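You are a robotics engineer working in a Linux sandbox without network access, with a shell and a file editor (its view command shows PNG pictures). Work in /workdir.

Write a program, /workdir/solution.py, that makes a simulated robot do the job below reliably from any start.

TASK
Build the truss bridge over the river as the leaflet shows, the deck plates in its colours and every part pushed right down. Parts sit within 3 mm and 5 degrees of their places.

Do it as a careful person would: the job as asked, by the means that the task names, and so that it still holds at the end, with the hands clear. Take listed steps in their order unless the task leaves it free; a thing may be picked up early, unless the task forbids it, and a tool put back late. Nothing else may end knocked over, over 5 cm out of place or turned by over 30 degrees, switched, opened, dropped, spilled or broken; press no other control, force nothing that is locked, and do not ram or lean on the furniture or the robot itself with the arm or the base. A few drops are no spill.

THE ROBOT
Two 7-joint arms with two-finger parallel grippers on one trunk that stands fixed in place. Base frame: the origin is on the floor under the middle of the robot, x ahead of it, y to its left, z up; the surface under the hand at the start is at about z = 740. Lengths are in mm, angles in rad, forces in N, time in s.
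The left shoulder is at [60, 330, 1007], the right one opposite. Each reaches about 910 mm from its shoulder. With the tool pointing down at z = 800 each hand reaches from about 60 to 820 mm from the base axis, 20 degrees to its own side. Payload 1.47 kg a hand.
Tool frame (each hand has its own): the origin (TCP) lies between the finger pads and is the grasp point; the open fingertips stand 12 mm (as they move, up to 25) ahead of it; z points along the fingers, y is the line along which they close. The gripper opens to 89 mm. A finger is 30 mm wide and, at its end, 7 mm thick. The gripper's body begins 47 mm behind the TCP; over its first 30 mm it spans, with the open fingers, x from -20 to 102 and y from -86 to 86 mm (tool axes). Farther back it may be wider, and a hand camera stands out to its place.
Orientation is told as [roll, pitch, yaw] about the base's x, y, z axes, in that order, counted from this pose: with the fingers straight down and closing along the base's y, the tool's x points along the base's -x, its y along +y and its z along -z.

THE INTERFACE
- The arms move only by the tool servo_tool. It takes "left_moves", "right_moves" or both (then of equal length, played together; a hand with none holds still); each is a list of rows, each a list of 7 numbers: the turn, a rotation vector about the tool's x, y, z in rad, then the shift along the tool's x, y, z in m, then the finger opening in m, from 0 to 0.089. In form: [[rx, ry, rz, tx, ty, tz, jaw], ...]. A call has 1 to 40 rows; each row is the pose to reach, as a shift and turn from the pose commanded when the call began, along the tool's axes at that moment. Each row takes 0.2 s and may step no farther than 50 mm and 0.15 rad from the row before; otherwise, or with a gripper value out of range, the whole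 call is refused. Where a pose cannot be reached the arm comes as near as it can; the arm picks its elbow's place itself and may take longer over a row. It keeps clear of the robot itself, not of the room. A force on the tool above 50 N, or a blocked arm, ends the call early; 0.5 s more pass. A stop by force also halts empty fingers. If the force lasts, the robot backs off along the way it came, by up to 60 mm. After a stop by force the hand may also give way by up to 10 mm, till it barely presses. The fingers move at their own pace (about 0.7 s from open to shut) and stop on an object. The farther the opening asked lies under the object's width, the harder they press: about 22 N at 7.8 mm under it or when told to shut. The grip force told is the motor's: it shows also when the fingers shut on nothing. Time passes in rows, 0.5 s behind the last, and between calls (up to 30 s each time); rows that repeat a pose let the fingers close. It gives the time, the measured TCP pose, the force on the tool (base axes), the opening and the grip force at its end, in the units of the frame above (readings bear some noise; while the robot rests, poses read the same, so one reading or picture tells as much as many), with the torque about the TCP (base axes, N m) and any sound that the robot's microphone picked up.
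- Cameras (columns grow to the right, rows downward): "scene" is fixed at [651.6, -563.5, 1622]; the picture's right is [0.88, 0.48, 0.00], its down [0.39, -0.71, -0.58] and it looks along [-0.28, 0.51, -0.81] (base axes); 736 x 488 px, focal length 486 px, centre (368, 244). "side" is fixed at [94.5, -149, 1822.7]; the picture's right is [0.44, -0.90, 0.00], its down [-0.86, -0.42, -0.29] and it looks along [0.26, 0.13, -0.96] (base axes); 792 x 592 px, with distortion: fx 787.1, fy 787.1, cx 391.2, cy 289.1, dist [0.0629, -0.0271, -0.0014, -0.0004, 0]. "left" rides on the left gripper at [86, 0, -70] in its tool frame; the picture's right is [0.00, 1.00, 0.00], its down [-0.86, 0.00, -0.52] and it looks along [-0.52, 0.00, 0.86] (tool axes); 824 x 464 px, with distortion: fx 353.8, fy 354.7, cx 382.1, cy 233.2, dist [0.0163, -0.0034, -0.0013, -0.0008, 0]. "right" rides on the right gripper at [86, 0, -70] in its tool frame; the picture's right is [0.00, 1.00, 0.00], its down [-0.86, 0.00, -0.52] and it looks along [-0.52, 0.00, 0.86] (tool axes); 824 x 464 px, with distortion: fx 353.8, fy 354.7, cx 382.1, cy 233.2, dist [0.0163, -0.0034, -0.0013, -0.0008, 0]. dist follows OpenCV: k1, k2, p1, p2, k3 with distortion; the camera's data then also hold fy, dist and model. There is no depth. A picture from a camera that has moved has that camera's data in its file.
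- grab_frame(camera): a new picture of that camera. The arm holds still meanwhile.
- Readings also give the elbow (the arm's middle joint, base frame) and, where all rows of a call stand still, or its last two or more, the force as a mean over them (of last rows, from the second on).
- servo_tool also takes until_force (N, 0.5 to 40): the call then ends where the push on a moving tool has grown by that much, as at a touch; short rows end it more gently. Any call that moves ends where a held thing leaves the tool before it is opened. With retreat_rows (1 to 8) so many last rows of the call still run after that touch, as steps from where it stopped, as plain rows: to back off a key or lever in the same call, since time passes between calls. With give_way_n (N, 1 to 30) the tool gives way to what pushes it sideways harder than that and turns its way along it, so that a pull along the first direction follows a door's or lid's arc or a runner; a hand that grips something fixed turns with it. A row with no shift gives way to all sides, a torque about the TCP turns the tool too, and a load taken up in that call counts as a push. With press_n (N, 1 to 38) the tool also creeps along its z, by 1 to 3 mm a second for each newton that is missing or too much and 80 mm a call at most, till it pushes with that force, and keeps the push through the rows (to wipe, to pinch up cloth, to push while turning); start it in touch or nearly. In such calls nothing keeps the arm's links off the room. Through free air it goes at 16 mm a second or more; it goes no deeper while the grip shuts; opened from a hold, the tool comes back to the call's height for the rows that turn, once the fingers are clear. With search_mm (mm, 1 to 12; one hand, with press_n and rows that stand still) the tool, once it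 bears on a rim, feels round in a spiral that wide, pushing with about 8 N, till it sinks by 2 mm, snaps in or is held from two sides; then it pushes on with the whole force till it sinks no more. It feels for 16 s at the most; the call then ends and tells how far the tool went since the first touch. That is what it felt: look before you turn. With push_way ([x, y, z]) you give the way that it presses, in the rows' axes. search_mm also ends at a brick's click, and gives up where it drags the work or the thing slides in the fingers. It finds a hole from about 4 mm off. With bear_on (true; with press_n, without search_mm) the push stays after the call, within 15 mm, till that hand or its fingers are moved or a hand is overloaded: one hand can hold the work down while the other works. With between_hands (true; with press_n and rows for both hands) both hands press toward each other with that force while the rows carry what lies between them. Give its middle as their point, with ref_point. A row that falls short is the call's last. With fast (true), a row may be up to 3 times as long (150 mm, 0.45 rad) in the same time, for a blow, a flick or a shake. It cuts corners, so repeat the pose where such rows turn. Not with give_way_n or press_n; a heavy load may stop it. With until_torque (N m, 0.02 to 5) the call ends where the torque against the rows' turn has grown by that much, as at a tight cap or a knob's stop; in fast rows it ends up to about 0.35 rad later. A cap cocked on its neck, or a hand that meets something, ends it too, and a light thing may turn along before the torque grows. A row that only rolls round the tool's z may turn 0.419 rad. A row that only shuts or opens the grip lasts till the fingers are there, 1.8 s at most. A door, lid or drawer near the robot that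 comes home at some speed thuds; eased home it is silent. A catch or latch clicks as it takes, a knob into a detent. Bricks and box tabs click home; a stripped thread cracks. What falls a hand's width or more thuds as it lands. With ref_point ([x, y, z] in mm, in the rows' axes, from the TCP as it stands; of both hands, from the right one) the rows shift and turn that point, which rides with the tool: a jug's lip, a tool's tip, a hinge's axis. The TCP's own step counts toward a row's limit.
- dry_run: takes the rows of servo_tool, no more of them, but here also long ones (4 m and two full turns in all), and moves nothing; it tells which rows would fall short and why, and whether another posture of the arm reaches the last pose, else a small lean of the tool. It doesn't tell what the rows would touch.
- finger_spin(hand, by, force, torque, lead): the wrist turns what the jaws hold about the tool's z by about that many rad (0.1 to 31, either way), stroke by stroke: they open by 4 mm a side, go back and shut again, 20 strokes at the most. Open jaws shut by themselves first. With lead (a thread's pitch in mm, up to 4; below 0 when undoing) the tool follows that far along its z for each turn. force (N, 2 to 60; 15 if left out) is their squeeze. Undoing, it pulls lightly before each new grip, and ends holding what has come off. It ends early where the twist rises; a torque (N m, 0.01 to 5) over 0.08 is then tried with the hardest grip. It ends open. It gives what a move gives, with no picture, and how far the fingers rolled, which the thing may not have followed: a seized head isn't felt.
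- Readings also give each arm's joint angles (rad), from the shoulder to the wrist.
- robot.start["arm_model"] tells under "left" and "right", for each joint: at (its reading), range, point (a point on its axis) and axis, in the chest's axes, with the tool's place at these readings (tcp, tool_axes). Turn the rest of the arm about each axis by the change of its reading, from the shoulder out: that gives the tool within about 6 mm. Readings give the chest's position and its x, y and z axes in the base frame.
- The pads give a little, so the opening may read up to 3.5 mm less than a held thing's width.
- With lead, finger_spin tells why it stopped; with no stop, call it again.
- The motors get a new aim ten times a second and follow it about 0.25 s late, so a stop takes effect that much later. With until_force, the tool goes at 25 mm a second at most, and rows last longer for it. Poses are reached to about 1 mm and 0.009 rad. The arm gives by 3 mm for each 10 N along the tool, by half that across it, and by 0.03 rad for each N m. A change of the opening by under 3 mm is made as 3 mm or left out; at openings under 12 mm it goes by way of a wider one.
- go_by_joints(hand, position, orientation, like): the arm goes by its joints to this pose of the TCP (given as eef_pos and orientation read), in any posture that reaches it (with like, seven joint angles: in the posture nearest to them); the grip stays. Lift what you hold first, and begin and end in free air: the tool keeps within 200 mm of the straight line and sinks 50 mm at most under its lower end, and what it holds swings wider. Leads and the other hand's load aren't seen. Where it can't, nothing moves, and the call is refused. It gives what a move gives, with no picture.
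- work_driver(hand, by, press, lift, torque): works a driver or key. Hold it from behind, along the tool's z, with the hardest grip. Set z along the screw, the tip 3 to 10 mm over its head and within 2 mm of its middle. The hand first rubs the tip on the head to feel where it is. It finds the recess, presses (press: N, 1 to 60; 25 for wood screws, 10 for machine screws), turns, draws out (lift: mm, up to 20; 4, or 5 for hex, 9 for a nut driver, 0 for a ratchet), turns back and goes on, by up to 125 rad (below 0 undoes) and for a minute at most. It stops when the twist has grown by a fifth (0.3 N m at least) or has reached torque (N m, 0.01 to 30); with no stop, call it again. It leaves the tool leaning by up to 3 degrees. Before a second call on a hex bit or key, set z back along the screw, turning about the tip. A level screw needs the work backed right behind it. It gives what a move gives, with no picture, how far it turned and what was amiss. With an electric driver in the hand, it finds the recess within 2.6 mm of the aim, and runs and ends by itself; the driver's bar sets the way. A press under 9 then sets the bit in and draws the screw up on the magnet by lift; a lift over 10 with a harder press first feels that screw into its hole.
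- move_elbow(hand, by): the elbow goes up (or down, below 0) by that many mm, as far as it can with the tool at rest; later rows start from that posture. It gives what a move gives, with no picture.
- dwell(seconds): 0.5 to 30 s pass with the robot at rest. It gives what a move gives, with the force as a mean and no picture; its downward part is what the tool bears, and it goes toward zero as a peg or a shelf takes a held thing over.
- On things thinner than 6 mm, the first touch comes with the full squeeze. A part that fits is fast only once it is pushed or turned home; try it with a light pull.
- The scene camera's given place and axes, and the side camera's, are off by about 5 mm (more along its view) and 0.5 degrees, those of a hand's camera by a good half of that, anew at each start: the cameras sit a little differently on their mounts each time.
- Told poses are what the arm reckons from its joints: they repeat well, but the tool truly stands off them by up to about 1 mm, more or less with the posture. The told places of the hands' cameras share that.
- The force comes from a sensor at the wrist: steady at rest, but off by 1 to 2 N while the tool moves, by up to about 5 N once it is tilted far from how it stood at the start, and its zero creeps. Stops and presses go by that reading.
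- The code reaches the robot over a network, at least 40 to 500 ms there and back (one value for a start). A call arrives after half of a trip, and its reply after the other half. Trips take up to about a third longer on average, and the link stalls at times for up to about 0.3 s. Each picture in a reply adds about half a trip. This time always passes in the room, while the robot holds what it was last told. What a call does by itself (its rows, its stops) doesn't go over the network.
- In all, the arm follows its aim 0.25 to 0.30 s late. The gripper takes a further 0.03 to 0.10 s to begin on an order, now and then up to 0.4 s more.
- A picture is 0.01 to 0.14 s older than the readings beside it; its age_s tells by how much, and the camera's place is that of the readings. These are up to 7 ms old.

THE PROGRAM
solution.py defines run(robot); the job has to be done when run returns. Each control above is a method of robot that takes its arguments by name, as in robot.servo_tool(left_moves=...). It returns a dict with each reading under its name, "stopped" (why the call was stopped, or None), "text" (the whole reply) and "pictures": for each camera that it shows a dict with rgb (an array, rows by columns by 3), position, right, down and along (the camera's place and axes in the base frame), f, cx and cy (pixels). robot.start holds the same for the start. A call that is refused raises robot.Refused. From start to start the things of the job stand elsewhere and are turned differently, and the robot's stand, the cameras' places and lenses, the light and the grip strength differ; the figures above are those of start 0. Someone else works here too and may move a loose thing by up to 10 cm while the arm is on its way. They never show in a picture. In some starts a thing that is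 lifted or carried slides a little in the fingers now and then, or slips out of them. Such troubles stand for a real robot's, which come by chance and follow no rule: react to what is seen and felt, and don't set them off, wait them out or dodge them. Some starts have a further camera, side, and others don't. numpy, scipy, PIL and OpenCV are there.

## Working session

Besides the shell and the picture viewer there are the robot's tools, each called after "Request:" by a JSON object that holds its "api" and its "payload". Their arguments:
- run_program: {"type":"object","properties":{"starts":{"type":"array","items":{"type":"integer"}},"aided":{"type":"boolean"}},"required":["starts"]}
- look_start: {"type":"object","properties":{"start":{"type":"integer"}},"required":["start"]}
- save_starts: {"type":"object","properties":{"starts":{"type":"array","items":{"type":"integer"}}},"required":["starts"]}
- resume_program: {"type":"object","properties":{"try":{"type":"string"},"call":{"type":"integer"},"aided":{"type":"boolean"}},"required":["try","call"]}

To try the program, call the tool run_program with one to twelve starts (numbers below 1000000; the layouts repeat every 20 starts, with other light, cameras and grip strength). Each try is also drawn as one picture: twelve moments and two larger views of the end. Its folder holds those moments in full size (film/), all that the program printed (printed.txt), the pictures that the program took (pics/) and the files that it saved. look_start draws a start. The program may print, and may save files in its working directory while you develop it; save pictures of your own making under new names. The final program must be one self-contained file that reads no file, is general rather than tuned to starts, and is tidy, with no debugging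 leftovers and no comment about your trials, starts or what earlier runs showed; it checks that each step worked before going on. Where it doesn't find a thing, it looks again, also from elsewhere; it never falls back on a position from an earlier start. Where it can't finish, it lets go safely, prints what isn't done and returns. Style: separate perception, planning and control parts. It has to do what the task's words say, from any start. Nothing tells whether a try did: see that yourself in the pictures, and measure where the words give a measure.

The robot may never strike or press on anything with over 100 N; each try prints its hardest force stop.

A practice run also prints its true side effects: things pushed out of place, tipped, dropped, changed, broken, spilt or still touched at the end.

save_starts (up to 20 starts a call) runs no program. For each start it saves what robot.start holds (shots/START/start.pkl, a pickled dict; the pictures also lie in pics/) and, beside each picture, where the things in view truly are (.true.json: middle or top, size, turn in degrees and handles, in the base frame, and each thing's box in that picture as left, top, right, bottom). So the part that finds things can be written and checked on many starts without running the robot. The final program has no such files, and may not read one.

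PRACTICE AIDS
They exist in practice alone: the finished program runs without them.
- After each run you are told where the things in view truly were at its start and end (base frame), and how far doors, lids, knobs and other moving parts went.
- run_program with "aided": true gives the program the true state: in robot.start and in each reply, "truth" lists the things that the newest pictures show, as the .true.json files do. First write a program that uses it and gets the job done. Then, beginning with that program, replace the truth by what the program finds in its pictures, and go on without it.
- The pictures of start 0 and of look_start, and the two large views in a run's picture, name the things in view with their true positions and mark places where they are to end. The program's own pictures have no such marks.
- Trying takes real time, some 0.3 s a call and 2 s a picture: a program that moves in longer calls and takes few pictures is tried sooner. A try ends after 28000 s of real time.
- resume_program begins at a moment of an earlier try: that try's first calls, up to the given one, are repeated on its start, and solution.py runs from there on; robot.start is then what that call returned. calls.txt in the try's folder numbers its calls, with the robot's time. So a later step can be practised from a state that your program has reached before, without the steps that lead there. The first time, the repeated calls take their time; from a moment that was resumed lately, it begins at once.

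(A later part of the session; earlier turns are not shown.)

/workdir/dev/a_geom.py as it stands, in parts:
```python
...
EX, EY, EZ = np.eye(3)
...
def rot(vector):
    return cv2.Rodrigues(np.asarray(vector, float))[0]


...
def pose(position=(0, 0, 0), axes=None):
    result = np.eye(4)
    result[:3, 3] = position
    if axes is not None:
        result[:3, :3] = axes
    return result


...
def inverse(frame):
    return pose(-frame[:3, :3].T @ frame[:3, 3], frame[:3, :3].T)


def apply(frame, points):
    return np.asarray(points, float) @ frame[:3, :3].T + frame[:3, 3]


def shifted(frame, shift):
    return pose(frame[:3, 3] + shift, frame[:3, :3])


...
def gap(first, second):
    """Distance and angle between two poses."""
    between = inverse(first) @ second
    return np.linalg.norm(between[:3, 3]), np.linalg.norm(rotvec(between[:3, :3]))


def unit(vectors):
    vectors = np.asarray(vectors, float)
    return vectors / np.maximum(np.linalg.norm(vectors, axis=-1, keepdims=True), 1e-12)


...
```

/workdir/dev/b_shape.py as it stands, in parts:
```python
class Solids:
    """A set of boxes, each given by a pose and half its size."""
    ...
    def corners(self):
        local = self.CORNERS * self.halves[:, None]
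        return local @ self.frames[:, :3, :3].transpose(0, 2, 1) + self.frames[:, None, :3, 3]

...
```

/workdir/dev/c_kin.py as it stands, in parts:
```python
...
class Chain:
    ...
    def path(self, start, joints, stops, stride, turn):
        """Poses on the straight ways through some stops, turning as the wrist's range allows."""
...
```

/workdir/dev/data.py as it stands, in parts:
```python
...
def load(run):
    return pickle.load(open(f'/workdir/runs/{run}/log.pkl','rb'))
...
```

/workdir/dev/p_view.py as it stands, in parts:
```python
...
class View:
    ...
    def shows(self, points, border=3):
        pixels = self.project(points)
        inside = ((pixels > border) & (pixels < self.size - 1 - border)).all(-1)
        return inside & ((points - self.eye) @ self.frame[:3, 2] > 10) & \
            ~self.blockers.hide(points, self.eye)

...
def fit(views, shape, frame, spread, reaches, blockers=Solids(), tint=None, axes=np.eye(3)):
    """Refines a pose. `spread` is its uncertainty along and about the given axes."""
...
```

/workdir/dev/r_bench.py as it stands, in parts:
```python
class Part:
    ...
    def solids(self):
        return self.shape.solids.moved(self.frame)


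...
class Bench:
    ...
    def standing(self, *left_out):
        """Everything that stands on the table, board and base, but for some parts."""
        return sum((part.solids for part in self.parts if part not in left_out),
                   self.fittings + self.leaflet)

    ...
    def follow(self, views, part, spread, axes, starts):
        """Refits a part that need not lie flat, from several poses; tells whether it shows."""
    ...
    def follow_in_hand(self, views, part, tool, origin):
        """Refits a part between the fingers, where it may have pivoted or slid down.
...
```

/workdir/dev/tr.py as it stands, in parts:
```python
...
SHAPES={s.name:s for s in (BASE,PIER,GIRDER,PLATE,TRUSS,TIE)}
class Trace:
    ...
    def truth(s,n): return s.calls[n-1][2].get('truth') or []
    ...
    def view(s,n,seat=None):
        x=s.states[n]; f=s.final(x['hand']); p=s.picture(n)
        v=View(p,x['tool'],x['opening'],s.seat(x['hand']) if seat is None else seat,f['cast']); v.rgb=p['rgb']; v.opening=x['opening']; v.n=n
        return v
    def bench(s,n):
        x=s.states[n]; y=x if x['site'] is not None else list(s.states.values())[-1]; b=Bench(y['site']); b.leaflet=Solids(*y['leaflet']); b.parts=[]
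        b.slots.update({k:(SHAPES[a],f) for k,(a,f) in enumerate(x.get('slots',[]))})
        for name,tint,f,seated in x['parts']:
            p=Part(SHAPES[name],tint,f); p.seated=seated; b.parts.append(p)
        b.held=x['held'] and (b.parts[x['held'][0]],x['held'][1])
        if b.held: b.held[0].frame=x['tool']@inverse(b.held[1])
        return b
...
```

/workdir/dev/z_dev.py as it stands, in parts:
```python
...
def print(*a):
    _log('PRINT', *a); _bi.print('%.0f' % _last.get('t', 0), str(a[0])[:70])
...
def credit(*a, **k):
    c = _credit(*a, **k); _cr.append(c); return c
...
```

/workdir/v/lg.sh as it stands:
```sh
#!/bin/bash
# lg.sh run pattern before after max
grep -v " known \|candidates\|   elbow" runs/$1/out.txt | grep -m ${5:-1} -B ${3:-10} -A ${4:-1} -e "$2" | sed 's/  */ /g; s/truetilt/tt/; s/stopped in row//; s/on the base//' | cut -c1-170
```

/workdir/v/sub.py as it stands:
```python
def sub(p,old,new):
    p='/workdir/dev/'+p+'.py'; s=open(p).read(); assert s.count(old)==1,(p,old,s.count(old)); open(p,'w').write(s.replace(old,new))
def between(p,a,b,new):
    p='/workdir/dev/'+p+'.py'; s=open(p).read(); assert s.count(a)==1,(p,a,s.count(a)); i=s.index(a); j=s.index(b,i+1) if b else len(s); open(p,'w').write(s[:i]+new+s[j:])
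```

```bash
cd /workdir; echo == 424; v/lg.sh 023_start424 "would not go" 34 0 | grep -v seated; echo == 431; v/lg.sh 023_start431 "No part" 5 8;  v/lg.sh 023_start431 "plate would not go" 48 0| grep -v seated; v/lg.sh 023_start431 "tie would not go" 36 0| grep -v seated
```

```text
== 424
 551.8 #331 Move left wood tie at [341.8 285.2 759.3] tilt 0.0 pick [341.8 285.2 777.7] [0.0, 0.0, -1.0] jaw 30 the tie at (0, 0) 
 560.4 #335 confirm True 0.82 wood tie at [341.7 285.3 759.3] tilt 0.0
 566.1 #339 follow True 0.73 wood tie at [341.4 285.8 759.2] tilt 0.2
 568.1 #340 picked 11.9 24.3 to [370.8 10.6 882.8]
 572.6 #342 follow True 0.58 wood tie at [374.6 9.4 913.6] tilt 1.4
 576.5 #344 lowered 7.9 F [0.2, -0.3, 0.7] off [0.2 0.5 7.9] [ 0.4 0. -0.1]
 593.7 #345 TXT the left tool went since the first touch: [2.7, 1.7, -0.7]
 593.7 #345 pressed {'search_mm': 3} [ 3.8 1.5 -0.7] F [0.6, -1.4, 8.8]
 594.6 #346 centred [-3.4 -1.5 -7.5] [-1. -0.1 -0.2] F [0.6, 0.4, 9.4]
 595.8 #347 pressed {'slant': 0.4} [-0.4 -0.1 0. ] F [0.4, 0.3, 11.0]
 595.8 #348 follow True 0.75 wood tie at [369.3 11.5 888.9] tilt 0.2
 595.8 #348 seats False [[-0.5, 1.8, 6.3], [-0.5, 1.9, 6.5]]
 598.3 #350 follow True 0.60 wood tie at [372. 11.9 907.9] tilt 1.4
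 602.0 #352 lowered 8.1 F [0.6, -0.4, 0.7] off [-0.2 -0. 8.1] [ 0.3 -0. 0.3]
 619.2 #353 TXT the left tool went since the first touch: [-1.4, -2.3, -0.8]
 619.2 #353 pressed {'search_mm': 3} [-0.2 -2.2 -0.9] F [0.8, -0.5, 7.8]
 620.1 #354 centred [ 0.7 1. -7.3] [0.6 0.5 0. ] F [0.6, -1.3, 7.1]
 621.3 #355 pressed {'slant': 0.4} [-0.3 0.3 0. ] F [0.9, -2.1, 8.8]
 621.3 #356 follow True 0.78 wood tie at [367.3 10. 888.9] tilt 0.3
 621.3 #356 seats False [[-2.9, -1.8, 6.4], [-2.9, -1.0, 6.7]]
 623.8 #358 follow True 0.67 wood tie at [371.4 12.8 907.7] tilt 1.1
 627.6 #360 lowered 7.1 F [0.9, 0.0, 1.3] off [-0.5 -0.4 7.1] [0.5 0.3 0.6]
 644.8 #361 TXT the left tool went since the first touch: [2.7, 1.2, -0.4]
 644.8 #361 pressed {'search_mm': 3} [ 4.1 1.2 -0.2] F [0.5, -1.4, 8.4]
 645.7 #362 centred [-3.1 -1.5 -6.9] [-1.7 -0.6 -0.2] F [1.1, 0.3, 9.3]
 646.9 #363 pressed {'slant': 0.4} [ 0.5 -0.1 0. ] F [1.0, 1.3, 11.1]
 646.9 #364 follow True 0.83 wood tie at [371. 11. 889.3] tilt 1.0
 646.9 #364 seats False [[1.1, -0.2, 6.4], [1.1, 0.6, 7.5]]
 649.4 #365 PRINT The tie would not go into its place.
== 431
 189.7 #85 follow True 0.83 wood pier at [519.7 -45.2 785.4] tilt 0.1
 189.7 #85 seats True [[-0.7, 0.4, 0.2], [-0.7, 0.0, 0.3]]
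 196.3 #90 follow True 0.79 wood pier at [520.2 -45.1 785.3] tilt 0.2
 196.3 #90 seats True [[-0.2, 0.4, 0.1], [-0.2, 0.0, 0.2]]
 196.3 #90 seated wood pier at [520.2 -45.1 785.3] tilt 0.0
 196.3 #90 PRINT No part can be brought to the girder at (0, 0) .
 218.6 #98 confirm True 0.86 blue plate at [ 676.4 -316.9 756.2] tilt 0.0
 218.6 #98 confirm True 0.83 yellow plate at [436.3 379.1 756.2] tilt 0.0
 218.6 #98 confirm False 0.35 wood girder at [419. 59.3 752.4] tilt 179.0
 218.6 #98 Move left wood girder at [419.2 59.8 760.2] tilt 0.0 pick [419.2 59.8 776.1] [0.0, 0.0, -1.0] jaw 55 the girder at (0, 0) 
 227.2 #100 confirm True 0.85 wood girder at [419.7 59.9 760.2] tilt 0.0
 233.9 #104 follow True 0.82 wood girder at [421.2 59.9 760.1] tilt 0.4
 236.6 #105 picked 46.0 25.4 to [520.3 59.6 810.3]
 240.4 #107 follow True 0.83 wood girder at [520.4 59.3 844.1] tilt 0.1
 514.7 #246 confirm True 0.81 red plate at [488.6 310.4 756.2] tilt 0.0
 520.6 #250 follow True 0.72 red plate at [487.7 310.1 755.6] tilt 0.6
 523.0 #251 picked 50.4 25.2 to [521.5 169.5 820.3]
 525.4 #253 follow True 0.72 red plate at [520.8 168.8 849.5] tilt 0.4
 529.9 #255 lowered 7.1 F [0.2, 0.1, 0.4] off [-0.3 -0.4 7.1] [ 0.2 -0.1 -0.2]
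 534.4 #256 STOP  3 (left hand): it sank and bears again, or is held from two sides; the commanded pose is now the measured one
 534.4 #256 TXT the left tool went since the first touch: [-2.3, 0.5, -7.9]
 534.4 #256 pressed {'search_mm': 3} [-1.6 0. -8.2] F [0.4, -0.3, 0.5]
 535.4 #257 centred [0.7 1.5 1. ] [0.4 1.1 0.3] F [0.0, -1.2, 0.5]
 536.7 #258 pressed {'slant': 0.4} [ 0.1 0.2 -0.2] F [-2.0, -0.7, 12.5]
 536.7 #259 follow True 0.63 red plate at [519.8 170.1 804. ] tilt 0.4
 536.7 #259 seats False [[-1.2, 1.5, -16.4], [-1.2, 1.4, -16.2]]
 540.7 #261 follow False 0.32 red plate at [519.4 170.5 843.5] tilt 0.4
 545.8 #263 lowered -4.9 F [0.4, 0.1, 0.2] off [-0.3 -0.1 -4.9] [-0.1 -0.4 -0. ]
 546.8 #264 centred [-0.5 0.3 5. ] [0.1 0. 0.2] F [0.5, 0.3, 0.3]
 548.2 #265 pressed {'slant': 0.4} [ -4.4 1.1 -11. ] F [2.6, -1.3, 1.0]
 548.2 #266 follow True 0.62 red plate at [516.2 168.4 800.8] tilt 2.9
 548.2 #266 seats False [[-4.3, -1.6, -19.3], [-4.3, -1.5, -19.1]]
 552.0 #268 follow False 0.30 red plate at [521. 170. 849.9] tilt 0.2
 557.4 #270 lowered -5.7 F [0.2, 0.0, 0.2] off [ 0.3 1. -5.7] [ 0. 0. -0.]
 558.4 #271 centred [-0.1 -1. 5.8] [-1. -1.7 0.1] F [0.3, 0.4, 0.0]
 559.7 #272 pressed {'slant': 0.4} [-2. 1. -6.5] F [1.4, -1.5, 3.7]
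 559.7 #273 follow True 0.53 red plate at [517.2 173.2 800.2] tilt 7.2
 559.7 #273 seats False [[-2.5, 4.0, -20.0], [-2.5, 4.0, -19.9]]
 563.9 #274 PRINT The plate would not go into its place.
 764.1 #391 follow True 0.84 wood tie at [518.8 -15.7 883. ] tilt 0.7
 764.1 #391 seats True [[-0.3, -0.5, 0.3], [-0.3, -0.6, 0.9]]
 764.1 #391 follow True 0.87 wood tie at [519.1 135.6 880.7] tilt 0.6
 764.1 #391 seats True [[-0.4, 0.7, -1.4], [-0.4, 0.7, -1.7]]
 764.1 #391 Move left wood tie at [654.6 411.6 759.2] tilt 0.0 pick [654.6 411.6 777.5] [-0.0, 0.0, -1.0] jaw 30 the tie at (0, 0) 
 773.0 #395 confirm True 0.88 wood tie at [655.6 411.3 759.2] tilt 0.0
 779.4 #399 follow True 0.79 wood tie at [655.7 412.1 758.3] tilt 0.7
 781.7 #400 picked 12.0 24.2 to [519.3 59.9 882.3]
 787.5 #402 follow True 0.63 wood tie at [516.1 59.7 903.3] tilt 13.1
 792.3 #404 lowered 2.7 F [0.4, 0.2, 0.2] off [ 0.6 -0.6 2.7] [-0. 0.1 -0.1]
 804.1 #405 STOP  3 (left hand): it sank and bears again, or is held from two sides; the commanded pose is now the measured one
 804.1 #405 TXT the left tool went since the first touch: [-1.2, 0.6, -9.3]
 804.1 #405 pressed {'search_mm': 3} [ -0.5 0.7 -16. ] F [0.4, 0.2, 0.4]
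 805.0 #406 centred [ 0.9 1.4 13.4] [0.2 0.6 0.2] F [0.4, -1.3, 0.5]
 806.4 #407 pressed {'slant': 0.4} [ 0.2 0. -0.3] F [0.2, -1.5, 9.7]
 806.4 #408 follow True 0.44 wood tie at [515.4 58.9 864.5] tilt 7.2
 806.4 #408 seats False [[-3.5, 0.2, -13.8], [-4.0, 0.7, -21.5]]
 810.3 #410 follow False 0.35 wood tie at [516.8 61.4 905.6] tilt 0.2
 815.1 #412 lowered -5.1 F [0.5, 0.4, -0.1] off [-0.3 0.1 -5.1] [ 0. 0.3 -0.1]
 816.1 #413 centred [1.5 0.7 5.2] [2.1 0.3 0.7] F [0.5, -1.0, 0.4]
 817.4 #414 pressed {'slant': 0.4} [-1.9 0.2 -3.9] F [0.5, -1.7, 6.3]
 817.4 #415 follow False 0.35 wood tie at [518.6 59.5 873.8] tilt 0.3
 817.4 #415 seats False [[-0.2, 0.5, -8.2], [-0.2, 0.4, -8.5]]
 820.8 #417 follow False 0.33 wood tie at [518. 61.5 907. ] tilt 0.1
 825.7 #419 lowered -4.5 F [0.6, 0.5, 0.3] off [ 0.5 0. -4.5] [-0. -0.1 0.1]
 826.7 #420 centred [0.5 0.5 4.9] [ 0. 0. -0.1] F [0.4, 0.5, 0.3]
 828.0 #421 pressed {'slant': 0.4} [-2.4 0.2 -4.6] F [0.7, -1.4, 6.4]
 828.0 #422 follow False 0.36 wood tie at [517. 59.4 872.6] tilt 0.3
 828.0 #422 seats False [[-1.9, -0.0, -9.3], [-1.9, 0.1, -9.1]]
 831.4 #423 PRINT The tie would not go into its place.
```

```bash
cd /workdir && python dev/tr.py 023_start431 1 3 0.62 253 259 261 402 408 410 && cp v/a.png v/b.png && python dev/tr.py 023_start424 1 3 0.62 339 342 348 350 356 364; v/lg.sh 023_start431 "plate would not go" 0 22 | grep -v seated
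```

```text
 563.9 #274 PRINT The plate would not go into its place.
 568.7 #278 follow False 0.12 red plate at [488.5 310.2 786.2] tilt 0.1
 574.2 #280 lowered -5.5 F [0.2, 0.3, 0.1] off [-0.2 -0.6 -5.5] [0. 0.2 0. ]
 579.5 #285 confirm True 0.81 red plate at [489.4 311.3 756.2] tilt 0.0
 596.0 #292 confirm True 0.79 red plate at [489.9 311.2 756.2] tilt 0.0
 596.0 #292 confirm True 0.74 wood tie at [655.2 411. 759.2] tilt 0.0
 596.0 #292 confirm True 0.69 wood tie at [567.9 434.9 759.2] tilt 0.0
 596.0 #292 Move left red plate at [489.9 311.2 756.2] tilt 0.0 pick [489.9 311.2 775.6] [0.0, 0.0, -1.0] jaw 68 the red plate at (-110, 0) 
 604.5 #295 confirm True 0.83 red plate at [490.9 310.9 756.2] tilt 0.0
 610.6 #299 follow True 0.76 red plate at [491.6 312.2 755.2] tilt 0.2
 613.0 #300 picked 49.9 25.5 to [519.8 169.8 820.1]
 615.6 #302 follow True 0.76 red plate at [520.4 168.9 851. ] tilt 0.5
 621.1 #304 lowered -0.5 F [0.5, 0.1, 0.5] off [ 0.4 -0.3 -0.5] [-0.2 0. 0. ]
 622.0 #305 centred [0.1 0.6 0.7] [0.2 1.3 0. ] F [0.4, -0.5, 0.3]
 623.4 #306 pressed {'slant': 0.4} [ 0.1 0. -0.1] F [0.3, 0.2, 11.2]
```

View /workdir/v/b.png

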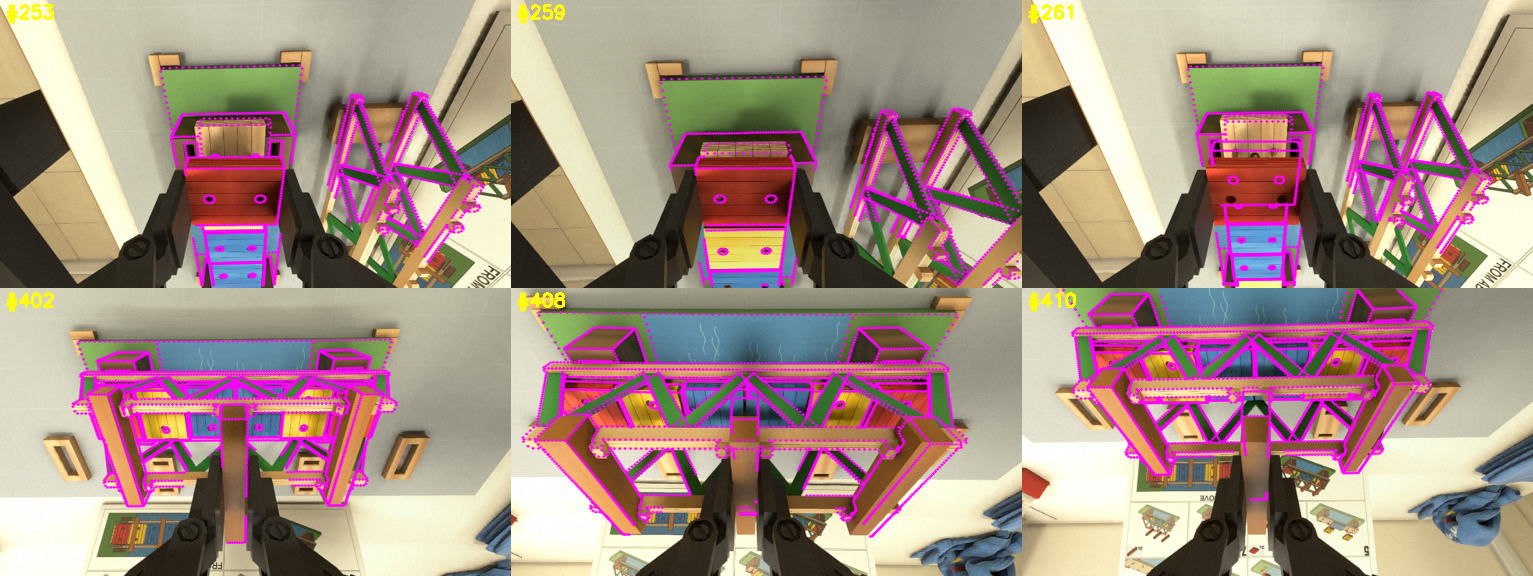

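View /workdir/v/a.png

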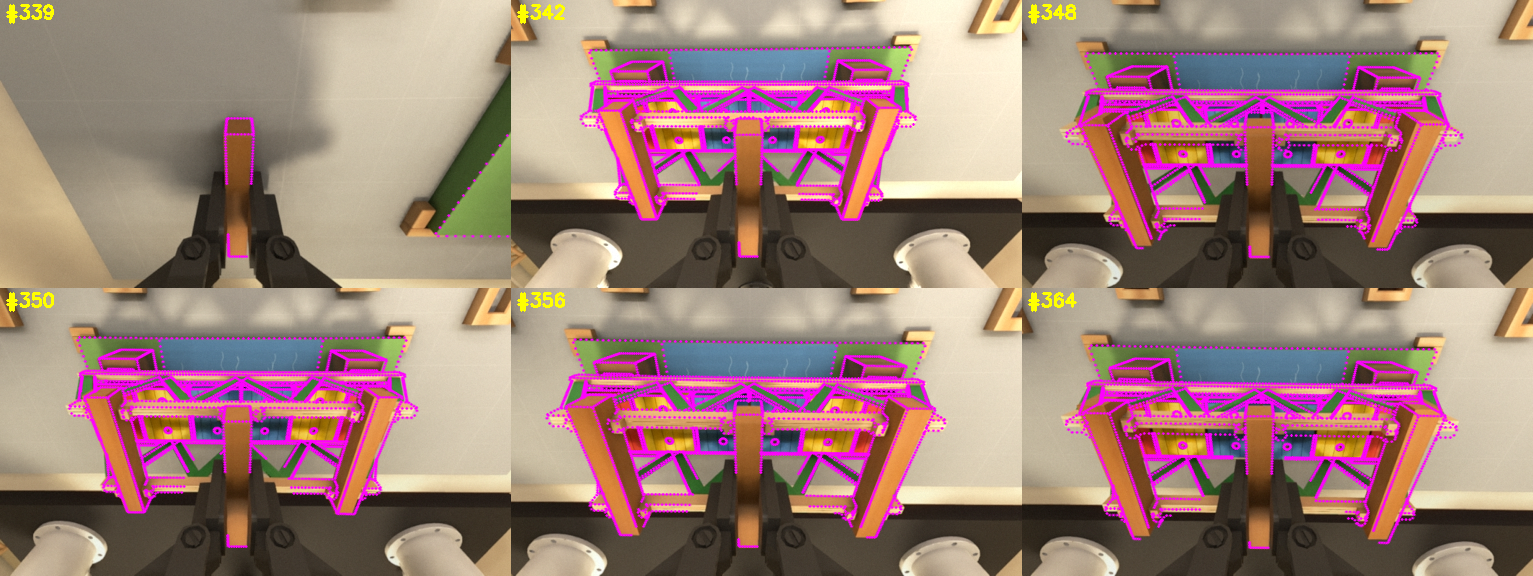

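```bash
cd /workdir && export OMP_NUM_THREADS=1 OPENBLAS_NUM_THREADS=1 && ls runs | cut -c1-3 | uniq -c | tr '\n' ' ' && cat > v/n2.py <<'E'
import sys; sys.path.insert(0,'/workdir/dev')
from tr import *
TN={'pier':'bridge pier','girder':'pegged girder','plate':'deck plate','truss':'side truss','tie':'notched tie'}
runs=sorted(sum((glob.glob(f'runs/{p}_start*') for p in sys.argv[3:]),[])); out=[]
for run in runs[int(sys.argv[1])::int(sys.argv[2])]:
    try: T=Trace(run[5:])
    except Exception as e: print(run,e); continue
    N=list(T.states); origin=None
    for m,n in zip(N,N[1:]):
        x=T.states[n]
        if not x['held']: continue
        first=not T.states[m]['held']
        if first: origin=T.states[m]['parts'][x['held'][0]][2] if len(T.states[m]['parts'])>x['held'][0] else None
        if origin is None: continue
        b=T.bench(n); part=b.held[0]; v=[T.view(n)]; f0=part.frame; tool=x['tool']; bl=b.standing(part)
        pressed='press_n' in T.calls[n-2][1]
        before=-f0[:3,:3]@origin[2,:3]; ways=[-EZ] if before[2]<-0.8 else [-EZ,before,unit(before-EZ)]
        C=[(('none',0,0),f0)]
        sp=[2.5,0.4,4,0.01,0.06,0.01]
        C.append((('near',0,0),fit(v,part.shape,f0,sp,(3,2,2),bl,part.tint,tool[:3,:3])))
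        C.append((('mid',0,0),fit(v,part.shape,f0,sp,(6,4,3,2),bl,part.tint,tool[:3,:3])))
        for a in (0,-0.04,0.04,-0.12,0.12):
            p=tool@pose(axes=rot(EY*a))@inverse(tool)
            for far,w in [(0,0)]+[(far,w) for w in range(len(ways)) for far in (5,10,15)]:
                C.append(((w,a,far),fit(v,part.shape,shifted(p@f0,far*ways[w]),sp,(12,8,6,5,4,3,2),bl,part.tint,tool[:3,:3])))
        c=part.shape.solids.corners().reshape(-1,3); c=(c.min(0)+c.max(0))/2
        tr=[t for t in T.truth(n) if t['name']==TN[part.shape.name]]
        tr=min(tr,key=lambda t:np.linalg.norm(t['centre']-apply(f0,c)),default=None)
        out.append(dict(run=run[5:],n=n,name=part.shape.name,first=first,pressed=pressed,tool=tool,f0=f0,c=c,before=before,truth=tr,C=[(k,credit(v,part.shape,part.tint,f,bl),f) for k,f in C]))
    pickle.dump(out,open(f'v/inhand{sys.argv[1]}.pkl','wb')); print(run,len(out),flush=True)
E
(python v/n2.py 0 2 018 019 020 021 022 023 > v/n2a.txt 2>&1 & python v/n2.py 1 2 018 019 020 021 022 023 > v/n2b.txt 2>&1; wait); tail -n 2 v/n2a.txt v/n2b.txt
```

```text
      1 002       1 003       1 004       1 005      12 006       1 007      12 008       2 009      12 010       1 011      12 012      12 013       1 014       1 015       1 016      12 017       1 018       1 019       1 020      12 021      12 022      12 023 ==> v/n2a.txt <==
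runs/023_start435 547
runs/023_start438 581

==> v/n2b.txt <==
runs/023_start434 529
runs/023_start437 557
```

```bash
cd /workdir && export OMP_NUM_THREADS=1 OPENBLAS_NUM_THREADS=1 && cp v/inhand0.pkl v/inhand2.pkl && cp v/inhand1.pkl v/inhand3.pkl && (python v/n2.py 0 2 012 013 017 > v/n2a.txt 2>&1 & python v/n2.py 1 2 012 013 017 > v/n2b.txt 2>&1; wait); tail -n 2 v/n2a.txt v/n2b.txt
cat > v/n3.py <<'E'
import sys; sys.path.insert(0,'/workdir/dev')
from tr import *
D=sum((pickle.load(open(f'v/inhand{k}.pkl','rb')) for k in range(4)),[])
A=[d for d in D if d['truth'] is not None]
def err(d,f): return apply(f,d['c'])-d['truth']['centre']
def moved(d,f):
    sh=SHAPES[d['name']]; P=Solids(pose(),sh.size/2).corners()[0]; return np.linalg.norm(apply(f,P)-apply(d['f0'],P),axis=1).max()
for d in D: d['M']=[moved(d,f) for _,_,f in d['C']]
def pick(d,keep,pen,bonus=0,cap=99):
    return max((((c-pen*min(m,cap)+(bonus if k[0] in('none',) else 0)),c,f,k) for (k,c,f),m in zip(d['C'],d['M']) if keep(d,k)),key=lambda t:t[0])
old=lambda d,k: k[0]==0 and k[2]<=10
new=lambda d,k: not isinstance(k[0],str)
RULES={'old':(old,0),'new':(new,0)}
for pen in (0.005,0.01,0.015,0.02):
    RULES['new%g'%pen]=(new,pen)
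    RULES['new+near%g'%pen]=(lambda d,k:k[0] not in('none','mid'),pen)
    RULES['all%g'%pen]=(lambda d,k:True,pen)
if __name__=='__main__':
  print(len(D),len(A))
  for name,r in RULES.items():
    s=''
    for sh in ('pier','girder','plate','truss','tie'):
        E=np.array([err(d,pick(d,*r)[2]) for d in A if d['name']==sh]); h=np.linalg.norm(E[:,:2],axis=1)
        s+=' | %s %d h%.2f >2:%d >3:%d z>3:%d'%(sh,len(E),np.sqrt(np.mean(np.minimum(h,4)**2)),(h>2).sum(),(h>3).sum(),(abs(E[:,2])>3).sum())
    print('%-14s'%name,s)
E
python v/n3.py
```

```text
==> v/n2a.txt <==
runs/017_start314 502
runs/017_start316 537

==> v/n2b.txt <==
runs/017_start315 543
runs/017_start319 567
2242 1476
old             | pier 356 h1.58 >2:86 >3:6 z>3:11 | girder 106 h0.89 >2:0 >3:0 z>3:3 | plate 525 h0.91 >2:12 >3:0 z>3:22 | truss 185 h1.63 >2:31 >3:18 z>3:16 | tie 304 h1.25 >2:37 >3:6 z>3:12
new             | pier 356 h1.59 >2:86 >3:7 z>3:12 | girder 106 h0.89 >2:0 >3:0 z>3:3 | plate 525 h0.91 >2:12 >3:0 z>3:22 | truss 185 h1.63 >2:30 >3:18 z>3:16 | tie 304 h1.28 >2:38 >3:8 z>3:12
new0.005        | pier 356 h1.59 >2:86 >3:7 z>3:11 | girder 106 h0.89 >2:0 >3:0 z>3:3 | plate 525 h0.91 >2:12 >3:0 z>3:23 | truss 185 h1.59 >2:30 >3:18 z>3:15 | tie 304 h1.24 >2:35 >3:7 z>3:12
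new+near0.005   | pier 356 h1.59 >2:86 >3:8 z>3:12 | girder 106 h0.89 >2:0 >3:0 z>3:3 | plate 525 h0.90 >2:11 >3:0 z>3:25 | truss 185 h1.58 >2:30 >3:18 z>3:15 | tie 304 h0.96 >2:13 >3:2 z>3:10
all0.005        | pier 356 h1.59 >2:85 >3:8 z>3:12 | girder 106 h0.89 >2:0 >3:0 z>3:3 | plate 525 h0.89 >2:8 >3:0 z>3:25 | truss 185 h1.57 >2:30 >3:18 z>3:16 | tie 304 h0.96 >2:14 >3:2 z>3:10
new0.01         | pier 356 h1.60 >2:88 >3:8 z>3:12 | girder 106 h0.89 >2:0 >3:0 z>3:3 | plate 525 h0.91 >2:12 >3:0 z>3:23 | truss 185 h1.56 >2:28 >3:17 z>3:17 | tie 304 h1.24 >2:36 >3:7 z>3:12
new+near0.01    | pier 356 h1.60 >2:88 >3:8 z>3:12 | girder 106 h0.89 >2:0 >3:0 z>3:3 | plate 525 h0.90 >2:11 >3:0 z>3:25 | truss 185 h1.54 >2:27 >3:18 z>3:17 | tie 304 h0.96 >2:13 >3:2 z>3:10
all0.01         | pier 356 h1.60 >2:87 >3:8 z>3:12 | girder 106 h0.89 >2:0 >3:0 z>3:3 | plate 525 h0.89 >2:8 >3:0 z>3:25 | truss 185 h1.54 >2:26 >3:18 z>3:16 | tie 304 h0.96 >2:14 >3:2 z>3:10
new0.015        | pier 356 h1.60 >2:88 >3:8 z>3:13 | girder 106 h0.89 >2:0 >3:0 z>3:3 | plate 525 h0.91 >2:12 >3:0 z>3:23 | truss 185 h1.55 >2:31 >3:16 z>3:18 | tie 304 h1.23 >2:35 >3:7 z>3:11
new+near0.015   | pier 356 h1.60 >2:88 >3:8 z>3:13 | girder 106 h0.89 >2:0 >3:0 z>3:3 | plate 525 h0.90 >2:11 >3:0 z>3:25 | truss 185 h1.55 >2:29 >3:18 z>3:18 | tie 304 h0.94 >2:12 >3:1 z>3:10
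all0.015        | pier 356 h1.60 >2:87 >3:8 z>3:13 | girder 106 h0.89 >2:0 >3:0 z>3:3 | plate 525 h0.89 >2:8 >3:0 z>3:25 | truss 185 h1.54 >2:28 >3:17 z>3:17 | tie 304 h0.93 >2:12 >3:1 z>3:10
new0.02         | pier 356 h1.59 >2:87 >3:7 z>3:13 | girder 106 h0.89 >2:0 >3:0 z>3:3 | plate 525 h0.91 >2:11 >3:0 z>3:23 | truss 185 h1.55 >2:29 >3:16 z>3:17 | tie 304 h1.23 >2:35 >3:7 z>3:10
new+near0.02    | pier 356 h1.59 >2:87 >3:7 z>3:13 | girder 106 h0.89 >2:0 >3:0 z>3:3 | plate 525 h0.90 >2:10 >3:0 z>3:25 | truss 185 h1.56 >2:28 >3:18 z>3:18 | tie 304 h0.94 >2:12 >3:1 z>3:10
all0.02         | pier 356 h1.58 >2:85 >3:7 z>3:13 | girder 106 h0.89 >2:0 >3:0 z>3:3 | plate 525 h0.89 >2:8 >3:0 z>3:25 | truss 185 h1.54 >2:27 >3:17 z>3:18 | tie 304 h0.93 >2:11 >3:1 z>3:10
```

```bash
cd /workdir && export OMP_NUM_THREADS=1 OPENBLAS_NUM_THREADS=1 && cat > v/n4.py <<'E'
import sys; sys.path.insert(0,'/workdir/v')
from n3 import *
R=RULES['new+near0.01']
def alts(d):
    L=sorted([(c,m,k,f) for (k,c,f),m in zip(d['C'],d['M']) if k[0] not in('none','mid')],key=lambda t:-t[0]); seen=[]; s=''
    for c,m,k,f in L:
        if all(gap(f,g)[0]>2 for g in seen) and len(seen)<3:
            seen.append(f); s+=' [%.2f m%.0f %s]'%(c,m,(err(d,f) if d['truth'] else (f-d['f0'])[:3,3]).round().astype(int))
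    return s
print('== large errors')
for d in A:
    e=err(d,pick(d,*R)[2])
    if np.abs(e).max()>4.2: print(d['run'],d['n'],d['name'],'F' if d['first'] else 'P' if d['pressed'] else '-','e',e.round().astype(int),'prior',err(d,d['f0']).round().astype(int),alts(d))
print('== unaided, big moves')
for d in D:
    if d['truth'] is None and d['run'][:3]>'021':
        p=pick(d,*R); q=pick(d,*RULES['new'])
        if moved(d,q[2])>6: print(d['run'],d['n'],d['name'],'F' if d['first'] else 'P' if d['pressed'] else '-','pick',(p[2]-d['f0'])[:3,3].round().astype(int),alts(d))
E
python v/n4.py | sed 's/_start/ /; s/\[ */[/g; s/  */ /g'
```

```text
== large errors
012 114 66 pier P e [1 1 4] prior [1 1 4] [0.77 m0 [1 1 4]] [0.43 m8 [1 1 7]] [0.37 m7 [0 1 1]]
012 114 101 girder F e [0 0 5] prior [0 0 4] [0.80 m0 [0 0 5]] [0.37 m15 [1 1 0]] [0.34 m10 [1 5 2]]
012 114 144 plate P e [1 0 5] prior [1 0 4] [0.78 m1 [1 0 5]] [0.49 m7 [1 1 0]] [0.48 m6 [0 -4 0]]
012 114 158 plate F e [1 1 4] prior [1 1 4] [0.79 m0 [1 1 4]] [0.57 m8 [1 1 1]] [0.35 m8 [1 1 -3]]
012 114 183 plate F e [-1 0 4] prior [-1 0 4] [0.75 m1 [-1 -1 4]] [0.53 m7 [-1 -1 2]] [0.41 m8 [0 -2 -2]]
012 114 187 plate P e [-1 -1 5] prior [-1 -1 4] [0.81 m1 [-1 -1 5]] [0.65 m2 [-1 0 3]] [0.57 m6 [-1 -4 2]]
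012 114 242 truss F e [1 1 5] prior [1 1 5] [0.81 m1 [1 1 5]] [0.75 m12 [1 4 3]] [0.69 m5 [1 1 1]]
012 114 246 truss P e [2 1 5] prior [2 1 5] [0.80 m0 [2 1 5]] [0.73 m13 [2 5 3]] [0.67 m18 [2 5 0]]
012 114 260 truss F e [1 1 5] prior [1 0 5] [0.89 m2 [1 1 5]] [0.78 m14 [1 4 3]] [0.78 m9 [1 2 2]]
012 114 264 truss P e [1 2 5] prior [1 1 5] [0.89 m2 [1 2 5]] [0.78 m8 [1 3 2]] [0.77 m13 [1 5 3]]
012 114 376 tie F e [0 0 4] prior [0 0 4] [0.78 m0 [0 0 4]] [0.63 m7 [-4 0 4]] [0.63 m6 [2 0 6]]
012 126 63 pier F e [6 0 -6] prior [4 0 -5] [0.80 m3 [6 0 -6]] [0.66 m5 [4 0 -3]] [0.60 m12 [7 0 -11]]
012 126 67 pier P e [5 0 -5] prior [5 0 -5] [0.69 m8 [3 0 -2]] [0.66 m0 [5 0 -5]] [0.56 m8 [5 0 -2]]
013 200 304 truss P e [0 4 3] prior [0 5 3] [0.73 m5 [0 4 3]] [0.72 m11 [0 7 -2]] [0.72 m7 [0 0 -3]]
013 200 306 truss - e [0 4 4] prior [0 4 4] [0.75 m2 [0 4 4]] [0.73 m11 [0 6 1]] [0.70 m23 [0 9 -2]]
013 204 259 truss P e [0 3 7] prior [0 2 6] [0.70 m14 [0 5 4]] [0.67 m12 [0 3 3]] [0.63 m4 [0 3 7]]
013 204 261 truss - e [0 5 4] prior [0 5 4] [0.74 m2 [0 4 3]] [0.68 m7 [0 5 0]] [0.61 m12 [0 8 4]]
013 217 234 truss F e [-1 1 8] prior [-1 2 7] [0.68 m5 [-1 1 8]] [0.68 m14 [-1 -2 8]] [0.66 m5 [-1 2 5]]
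013 217 239 truss P e [0 0 4] prior [0 2 6] [0.72 m16 [0 4 3]] [0.72 m3 [0 0 4]] [0.70 m9 [0 -3 6]]
012 113 89 pier F e [-15 0 -2] prior [-23 0 5] [0.31 m15 [-11 0 9]] [0.30 m20 [-5 0 -1]] [0.29 m11 [-15 0 -2]]
012 113 329 truss P e [1 1 -5] prior [1 1 -7] [0.83 m9 [1 2 -5]] [0.79 m10 [1 -1 -3]] [0.69 m16 [1 5 -7]]
012 113 350 truss F e [0 3 -4] prior [0 3 -4] [0.75 m4 [0 3 -5]] [0.72 m18 [0 5 -8]] [0.64 m25 [0 7 -10]]
012 113 355 truss P e [1 2 -4] prior [1 2 -4] [0.81 m5 [1 2 -4]] [0.77 m10 [1 3 -6]] [0.70 m19 [1 5 -8]]
012 115 363 tie F e [-2 0 5] prior [-4 0 10] [0.63 m15 [-2 0 5]] [0.50 m24 [-1 0 -2]] [0.39 m9 [-1 0 9]]
013 218 302 truss F e [0 5 2] prior [0 5 1] [0.72 m4 [0 6 2]] [0.68 m12 [0 9 1]] [0.67 m6 [0 3 -2]]
013 218 307 truss P e [0 5 0] prior [0 5 0] [0.74 m1 [0 5 0]] [0.69 m5 [0 4 -2]] [0.65 m16 [0 7 -3]]
013 218 309 truss - e [0 5 0] prior [0 5 0] [0.74 m1 [0 5 0]] [0.71 m8 [0 6 -2]] [0.67 m15 [0 2 2]]
013 218 314 truss P e [0 6 1] prior [0 5 0] [0.74 m7 [0 6 0]] [0.70 m3 [0 3 -1]] [0.63 m14 [0 1 3]]
013 218 316 truss - e [-1 5 -1] prior [-1 6 0] [0.73 m5 [-1 4 -2]] [0.70 m14 [-1 6 -4]] [0.67 m9 [-1 4 1]]
017 315 113 pier F e [-26 19 14] prior [-26 19 14] [0.07 m10 [-22 15 15]] [0.07 m11 [-22 15 11]] [0.05 m14 [-22 16 6]]
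017 319 84 pier F e [0 -2 -5] prior [0 -3 0] [0.75 m7 [0 -2 -5]] [0.68 m8 [0 0 1]] [0.68 m7 [0 -4 -6]]
020 310 95 plate F e [0 -1 5] prior [0 -1 5] [0.77 m0 [0 -1 5]] [0.50 m8 [0 -1 1]] [0.31 m8 [0 -2 -2]]
021 339 92 pier F e [-1 -4 -6] prior [-1 0 -1] [0.76 m13 [-1 -4 -6]] [0.71 m16 [-1 -7 -7]] [0.66 m5 [-1 -1 -4]]
== unaided, big moves
022 408 258 truss F pick [0 1 1] [0.81 m17 [0 4 1]] [0.76 m4 [0 1 1]] [0.73 m4 [0 -1 3]]
022 411 295 truss P pick [0 2 1] [0.74 m8 [0 2 1]] [0.73 m10 [0 -2 3]] [0.71 m12 [0 4 -1]]
022 411 297 truss - pick [0 -2 -1] [0.90 m7 [0 -2 -1]] [0.82 m6 [1 0 -4]] [0.80 m13 [1 1 -6]]
022 411 303 truss P pick [-1 0 0] [0.82 m1 [-1 0 0]] [0.75 m7 [-1 3 3]] [0.72 m17 [0 -4 3]]
022 411 343 tie F pick [0 0 1] [0.87 m1 [0 0 1]] [0.67 m11 [1 0 5]] [0.64 m4 [3 0 1]]
022 411 349 tie P pick [0 0 -3] [0.83 m7 [0 0 -3]] [0.68 m2 [0 0 -1]] [0.59 m6 [3 0 -4]]
022 415 96 pier F pick [11 0 -7] [0.70 m17 [11 0 -7]] [0.53 m19 [13 0 -7]] [0.51 m15 [11 1 -9]]
022 415 102 pier P pick [7 0 4] [0.74 m11 [7 0 4]] [0.50 m19 [16 0 6]] [0.49 m10 [9 0 2]]
022 415 104 pier - pick [8 0 0] [0.78 m8 [8 0 0]] [0.53 m8 [6 0 0]] [0.52 m1 [0 0 0]]
022 415 110 pier P pick [8 0 4] [0.79 m12 [8 0 4]] [0.53 m9 [7 0 2]] [0.51 m17 [15 0 5]]
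022 415 112 pier - pick [8 0 1] [0.83 m8 [8 0 1]] [0.52 m16 [16 0 1]] [0.51 m3 [-1 0 1]]
022 415 118 pier P pick [8 0 3] [0.81 m10 [8 0 3]] [0.49 m19 [17 0 4]] [0.47 m5 [3 0 1]]
023 426 53 pier F pick [-17 0 1] [0.83 m17 [-17 0 1]] [0.75 m19 [-15 0 2]] [0.35 m18 [-16 0 -5]]
023 426 323 truss F pick [0 1 -6] [0.89 m8 [0 1 -7]] [0.86 m17 [0 3 -10]] [0.74 m22 [0 4 -12]]
023 431 259 plate P pick [0 0 1] [0.72 m1 [0 0 1]] [0.63 m15 [0 1 -15]] [0.52 m7 [0 1 -2]]
023 431 261 plate - pick [0 0 -1] [0.32 m8 [0 -5 3]] [0.29 m5 [0 -3 -2]] [0.26 m3 [0 -1 -2]]
023 431 268 plate - pick [0 -6 2] [0.30 m8 [0 -6 2]] [0.26 m6 [0 -4 -2]] [0.20 m2 [0 1 1]]
023 431 273 plate P pick [0 3 -8] [0.53 m11 [0 3 -8]] [0.48 m14 [0 0 -13]] [0.47 m14 [0 2 -11]]
023 431 402 tie F pick [0 0 0] [0.81 m0 [0 0 0]] [0.63 m20 [-3 0 -9]] [0.61 m8 [1 0 3]]
023 431 408 tie P pick [-2 0 -1] [0.44 m11 [-4 0 -4]] [0.42 m6 [-2 0 -3]] [0.41 m8 [-4 0 -2]]
023 431 410 tie - pick [3 0 3] [0.35 m9 [3 0 3]] [0.29 m4 [1 0 3]] [0.26 m3 [-2 0 1]]
023 431 417 tie - pick [0 0 1] [0.33 m9 [3 0 3]] [0.28 m1 [0 0 1]] [0.24 m7 [-4 0 0]]
023 431 422 tie P pick [0 0 0] [0.36 m8 [4 0 2]] [0.33 m12 [-1 0 -10]] [0.29 m13 [-5 0 -7]]
023 431 427 tie - pick [-1 2 0] [0.20 m7 [-1 1 5]] [0.19 m4 [1 -1 1]] [0.18 m7 [2 -4 1]]
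023 433 244 truss F pick [0 0 1] [0.80 m20 [0 4 -5]] [0.79 m10 [0 2 -3]] [0.77 m7 [0 2 -1]]
023 435 343 truss F pick [0 0 0] [0.76 m15 [0 -3 2]] [0.75 m1 [0 0 0]] [0.68 m14 [0 2 -2]]
023 435 357 truss P pick [0 0 -1] [0.72 m11 [0 -2 1]] [0.71 m1 [0 0 -1]] [0.69 m9 [0 -5 -5]]
023 435 359 truss - pick [0 0 0] [0.74 m15 [0 -2 -6]] [0.72 m12 [0 -3 -1]] [0.72 m2 [0 0 0]]
023 435 365 truss P pick [0 -3 4] [0.84 m8 [0 -3 4]] [0.79 m9 [0 1 1]] [0.69 m10 [0 1 -1]]
023 435 405 tie P pick [0 0 0] [0.68 m0 [0 0 0]] [0.63 m7 [4 0 -3]] [0.46 m11 [4 0 -5]]
023 438 245 truss P pick [0 0 1] [0.69 m2 [0 0 1]] [0.69 m20 [0 -3 4]] [0.65 m9 [0 2 -2]]
022 402 379 tie - pick [0 0 0] [0.76 m0 [0 0 0]] [0.60 m7 [0 0 3]] [0.59 m4 [3 0 0]]
022 409 86 pier F pick [0 2 1] [0.68 m8 [0 2 1]] [0.61 m5 [0 0 0]] [0.57 m7 [0 -2 -1]]
022 409 302 tie F pick [0 0 0] [0.72 m0 [0 0 0]] [0.63 m6 [0 0 2]] [0.60 m4 [3 0 1]]
022 416 313 tie F pick [0 0 0] [0.76 m1 [0 0 0]] [0.58 m4 [3 0 1]] [0.51 m16 [3 0 -6]]
023 424 262 truss F pick [0 0 -1] [0.89 m8 [0 1 -1]] [0.82 m4 [0 -2 2]] [0.81 m17 [0 3 -3]]
023 432 239 truss F pick [0 -1 -1] [0.74 m14 [0 -4 2]] [0.72 m4 [0 -1 -1]] [0.68 m15 [0 2 -4]]
```

```bash
cd /workdir && export OMP_NUM_THREADS=1 OPENBLAS_NUM_THREADS=1 && python - <<'E'
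import sys; sys.path.insert(0,'v')
from sub import *
between('r_bench','    def follow(','    def follow_in_hand(','''    def follow(self, views, part, spread, axes, starts):
        """Refits a part that need not lie flat; tells whether it shows.

        It is sought narrowly where it should be and widely from some starts. The farther
        a fit strays, the more credit it needs to win.
        """
        blockers, trials = self.standing(part), []
        searches = [(part.frame, (3, 2, 2))] + [(start, (12, 8, 6, 5, 4, 3, 2)) for start in starts]
        for start, reaches in searches:
            frame = fit(views, part.shape, start, spread, reaches, blockers, part.tint, axes)
            worth = credit(views, part.shape, part.tint, frame, blockers)
            strays = part.shape.solids.moved(frame).corners() - part.solids.corners()
            trials.append((worth - 0.01 * np.linalg.norm(strays, axis=2).max(), worth, frame))
        _, worth, frame = max(trials, key=lambda item: item[0])
        part.frame = frame if worth > self.FOLLOWED else part.frame
        return worth > self.FOLLOWED

''')
E
grep -l "follow_released" v/*.py; cat $(grep -l "follow_released" v/*.py | tail -1)
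```

```text
v/ed3.py
v/k4.py
import sys,re; sys.path.insert(0,'/workdir/dev')
from tr import *
rows=[]
for run in sorted(sum((glob.glob(f'runs/{p}_start*') for p in sys.argv[1:]),[])):
    T=Trace(run[5:]); txt=open(run+'/out.txt').read().split('\n')
    for i,l in enumerate(txt[1:],1):
        if '   seated' in l and 'seats True' in txt[i-1]:
            n=int(re.search(r'#(\d+)',l)[1]); N=[m for m in (n-2,n) if m in T.states and not T.states[m]['held']]
            nxt=[m for m in T.states if m>n]
            if not N: continue
            b=T.bench(N[-1]); V=[T.view(m) for m in N]; name=l.split()[4]
            for p in b.parts:
                if p.seated and p.shape.name==name:
                    seeing=b.in_full_view(V,p); f0=p.frame
                    if not seeing: continue
                    c0=credit(seeing,p.shape,p.tint,f0,b.standing(p))
                    ok=b.follow_released(seeing,p); f=p.frame; p.frame=f0
                    c1=credit(seeing,p.shape,p.tint,f,b.standing(p))
                    pts=np.array([[0,-14,-5],[0,14,-5]]) if name=='plate' else np.array([[-31,0,0],[31,0,0]]) if name!='truss' else np.array([[-105,0,-37.5],[105,0,-37.5]])
                    d=apply(f,pts)-apply(f0,pts)
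                    rows.append((run[5:],n,name,len(seeing),np.linalg.norm((f0[:3,3]-V[0].tool[:3,3])[:2]),ok,c0,c1,np.abs(d).max(),d[:,2].max(),np.degrees(np.arccos(min(1,f[2,2])))))
for name in ('pier','plate','truss','tie'):
    R=[r for r in rows if r[2]==name]
    if R: A=np.array([r[5:] for r in R],float); print(name,len(R),'notfollowed',(A[:,0]==0).sum(),'c0 pct',np.percentile(A[:,1],[0,2,10,50]),'rise pct',np.percentile(A[:,4],[50,90,98,100]))
for r in rows:
    if r[8]>4.5 or r[9]>3.5 or r[10]>4 or not r[5]: print(r[:4],'d %.0f'%r[4],r[5],np.round(r[6:],2))
```

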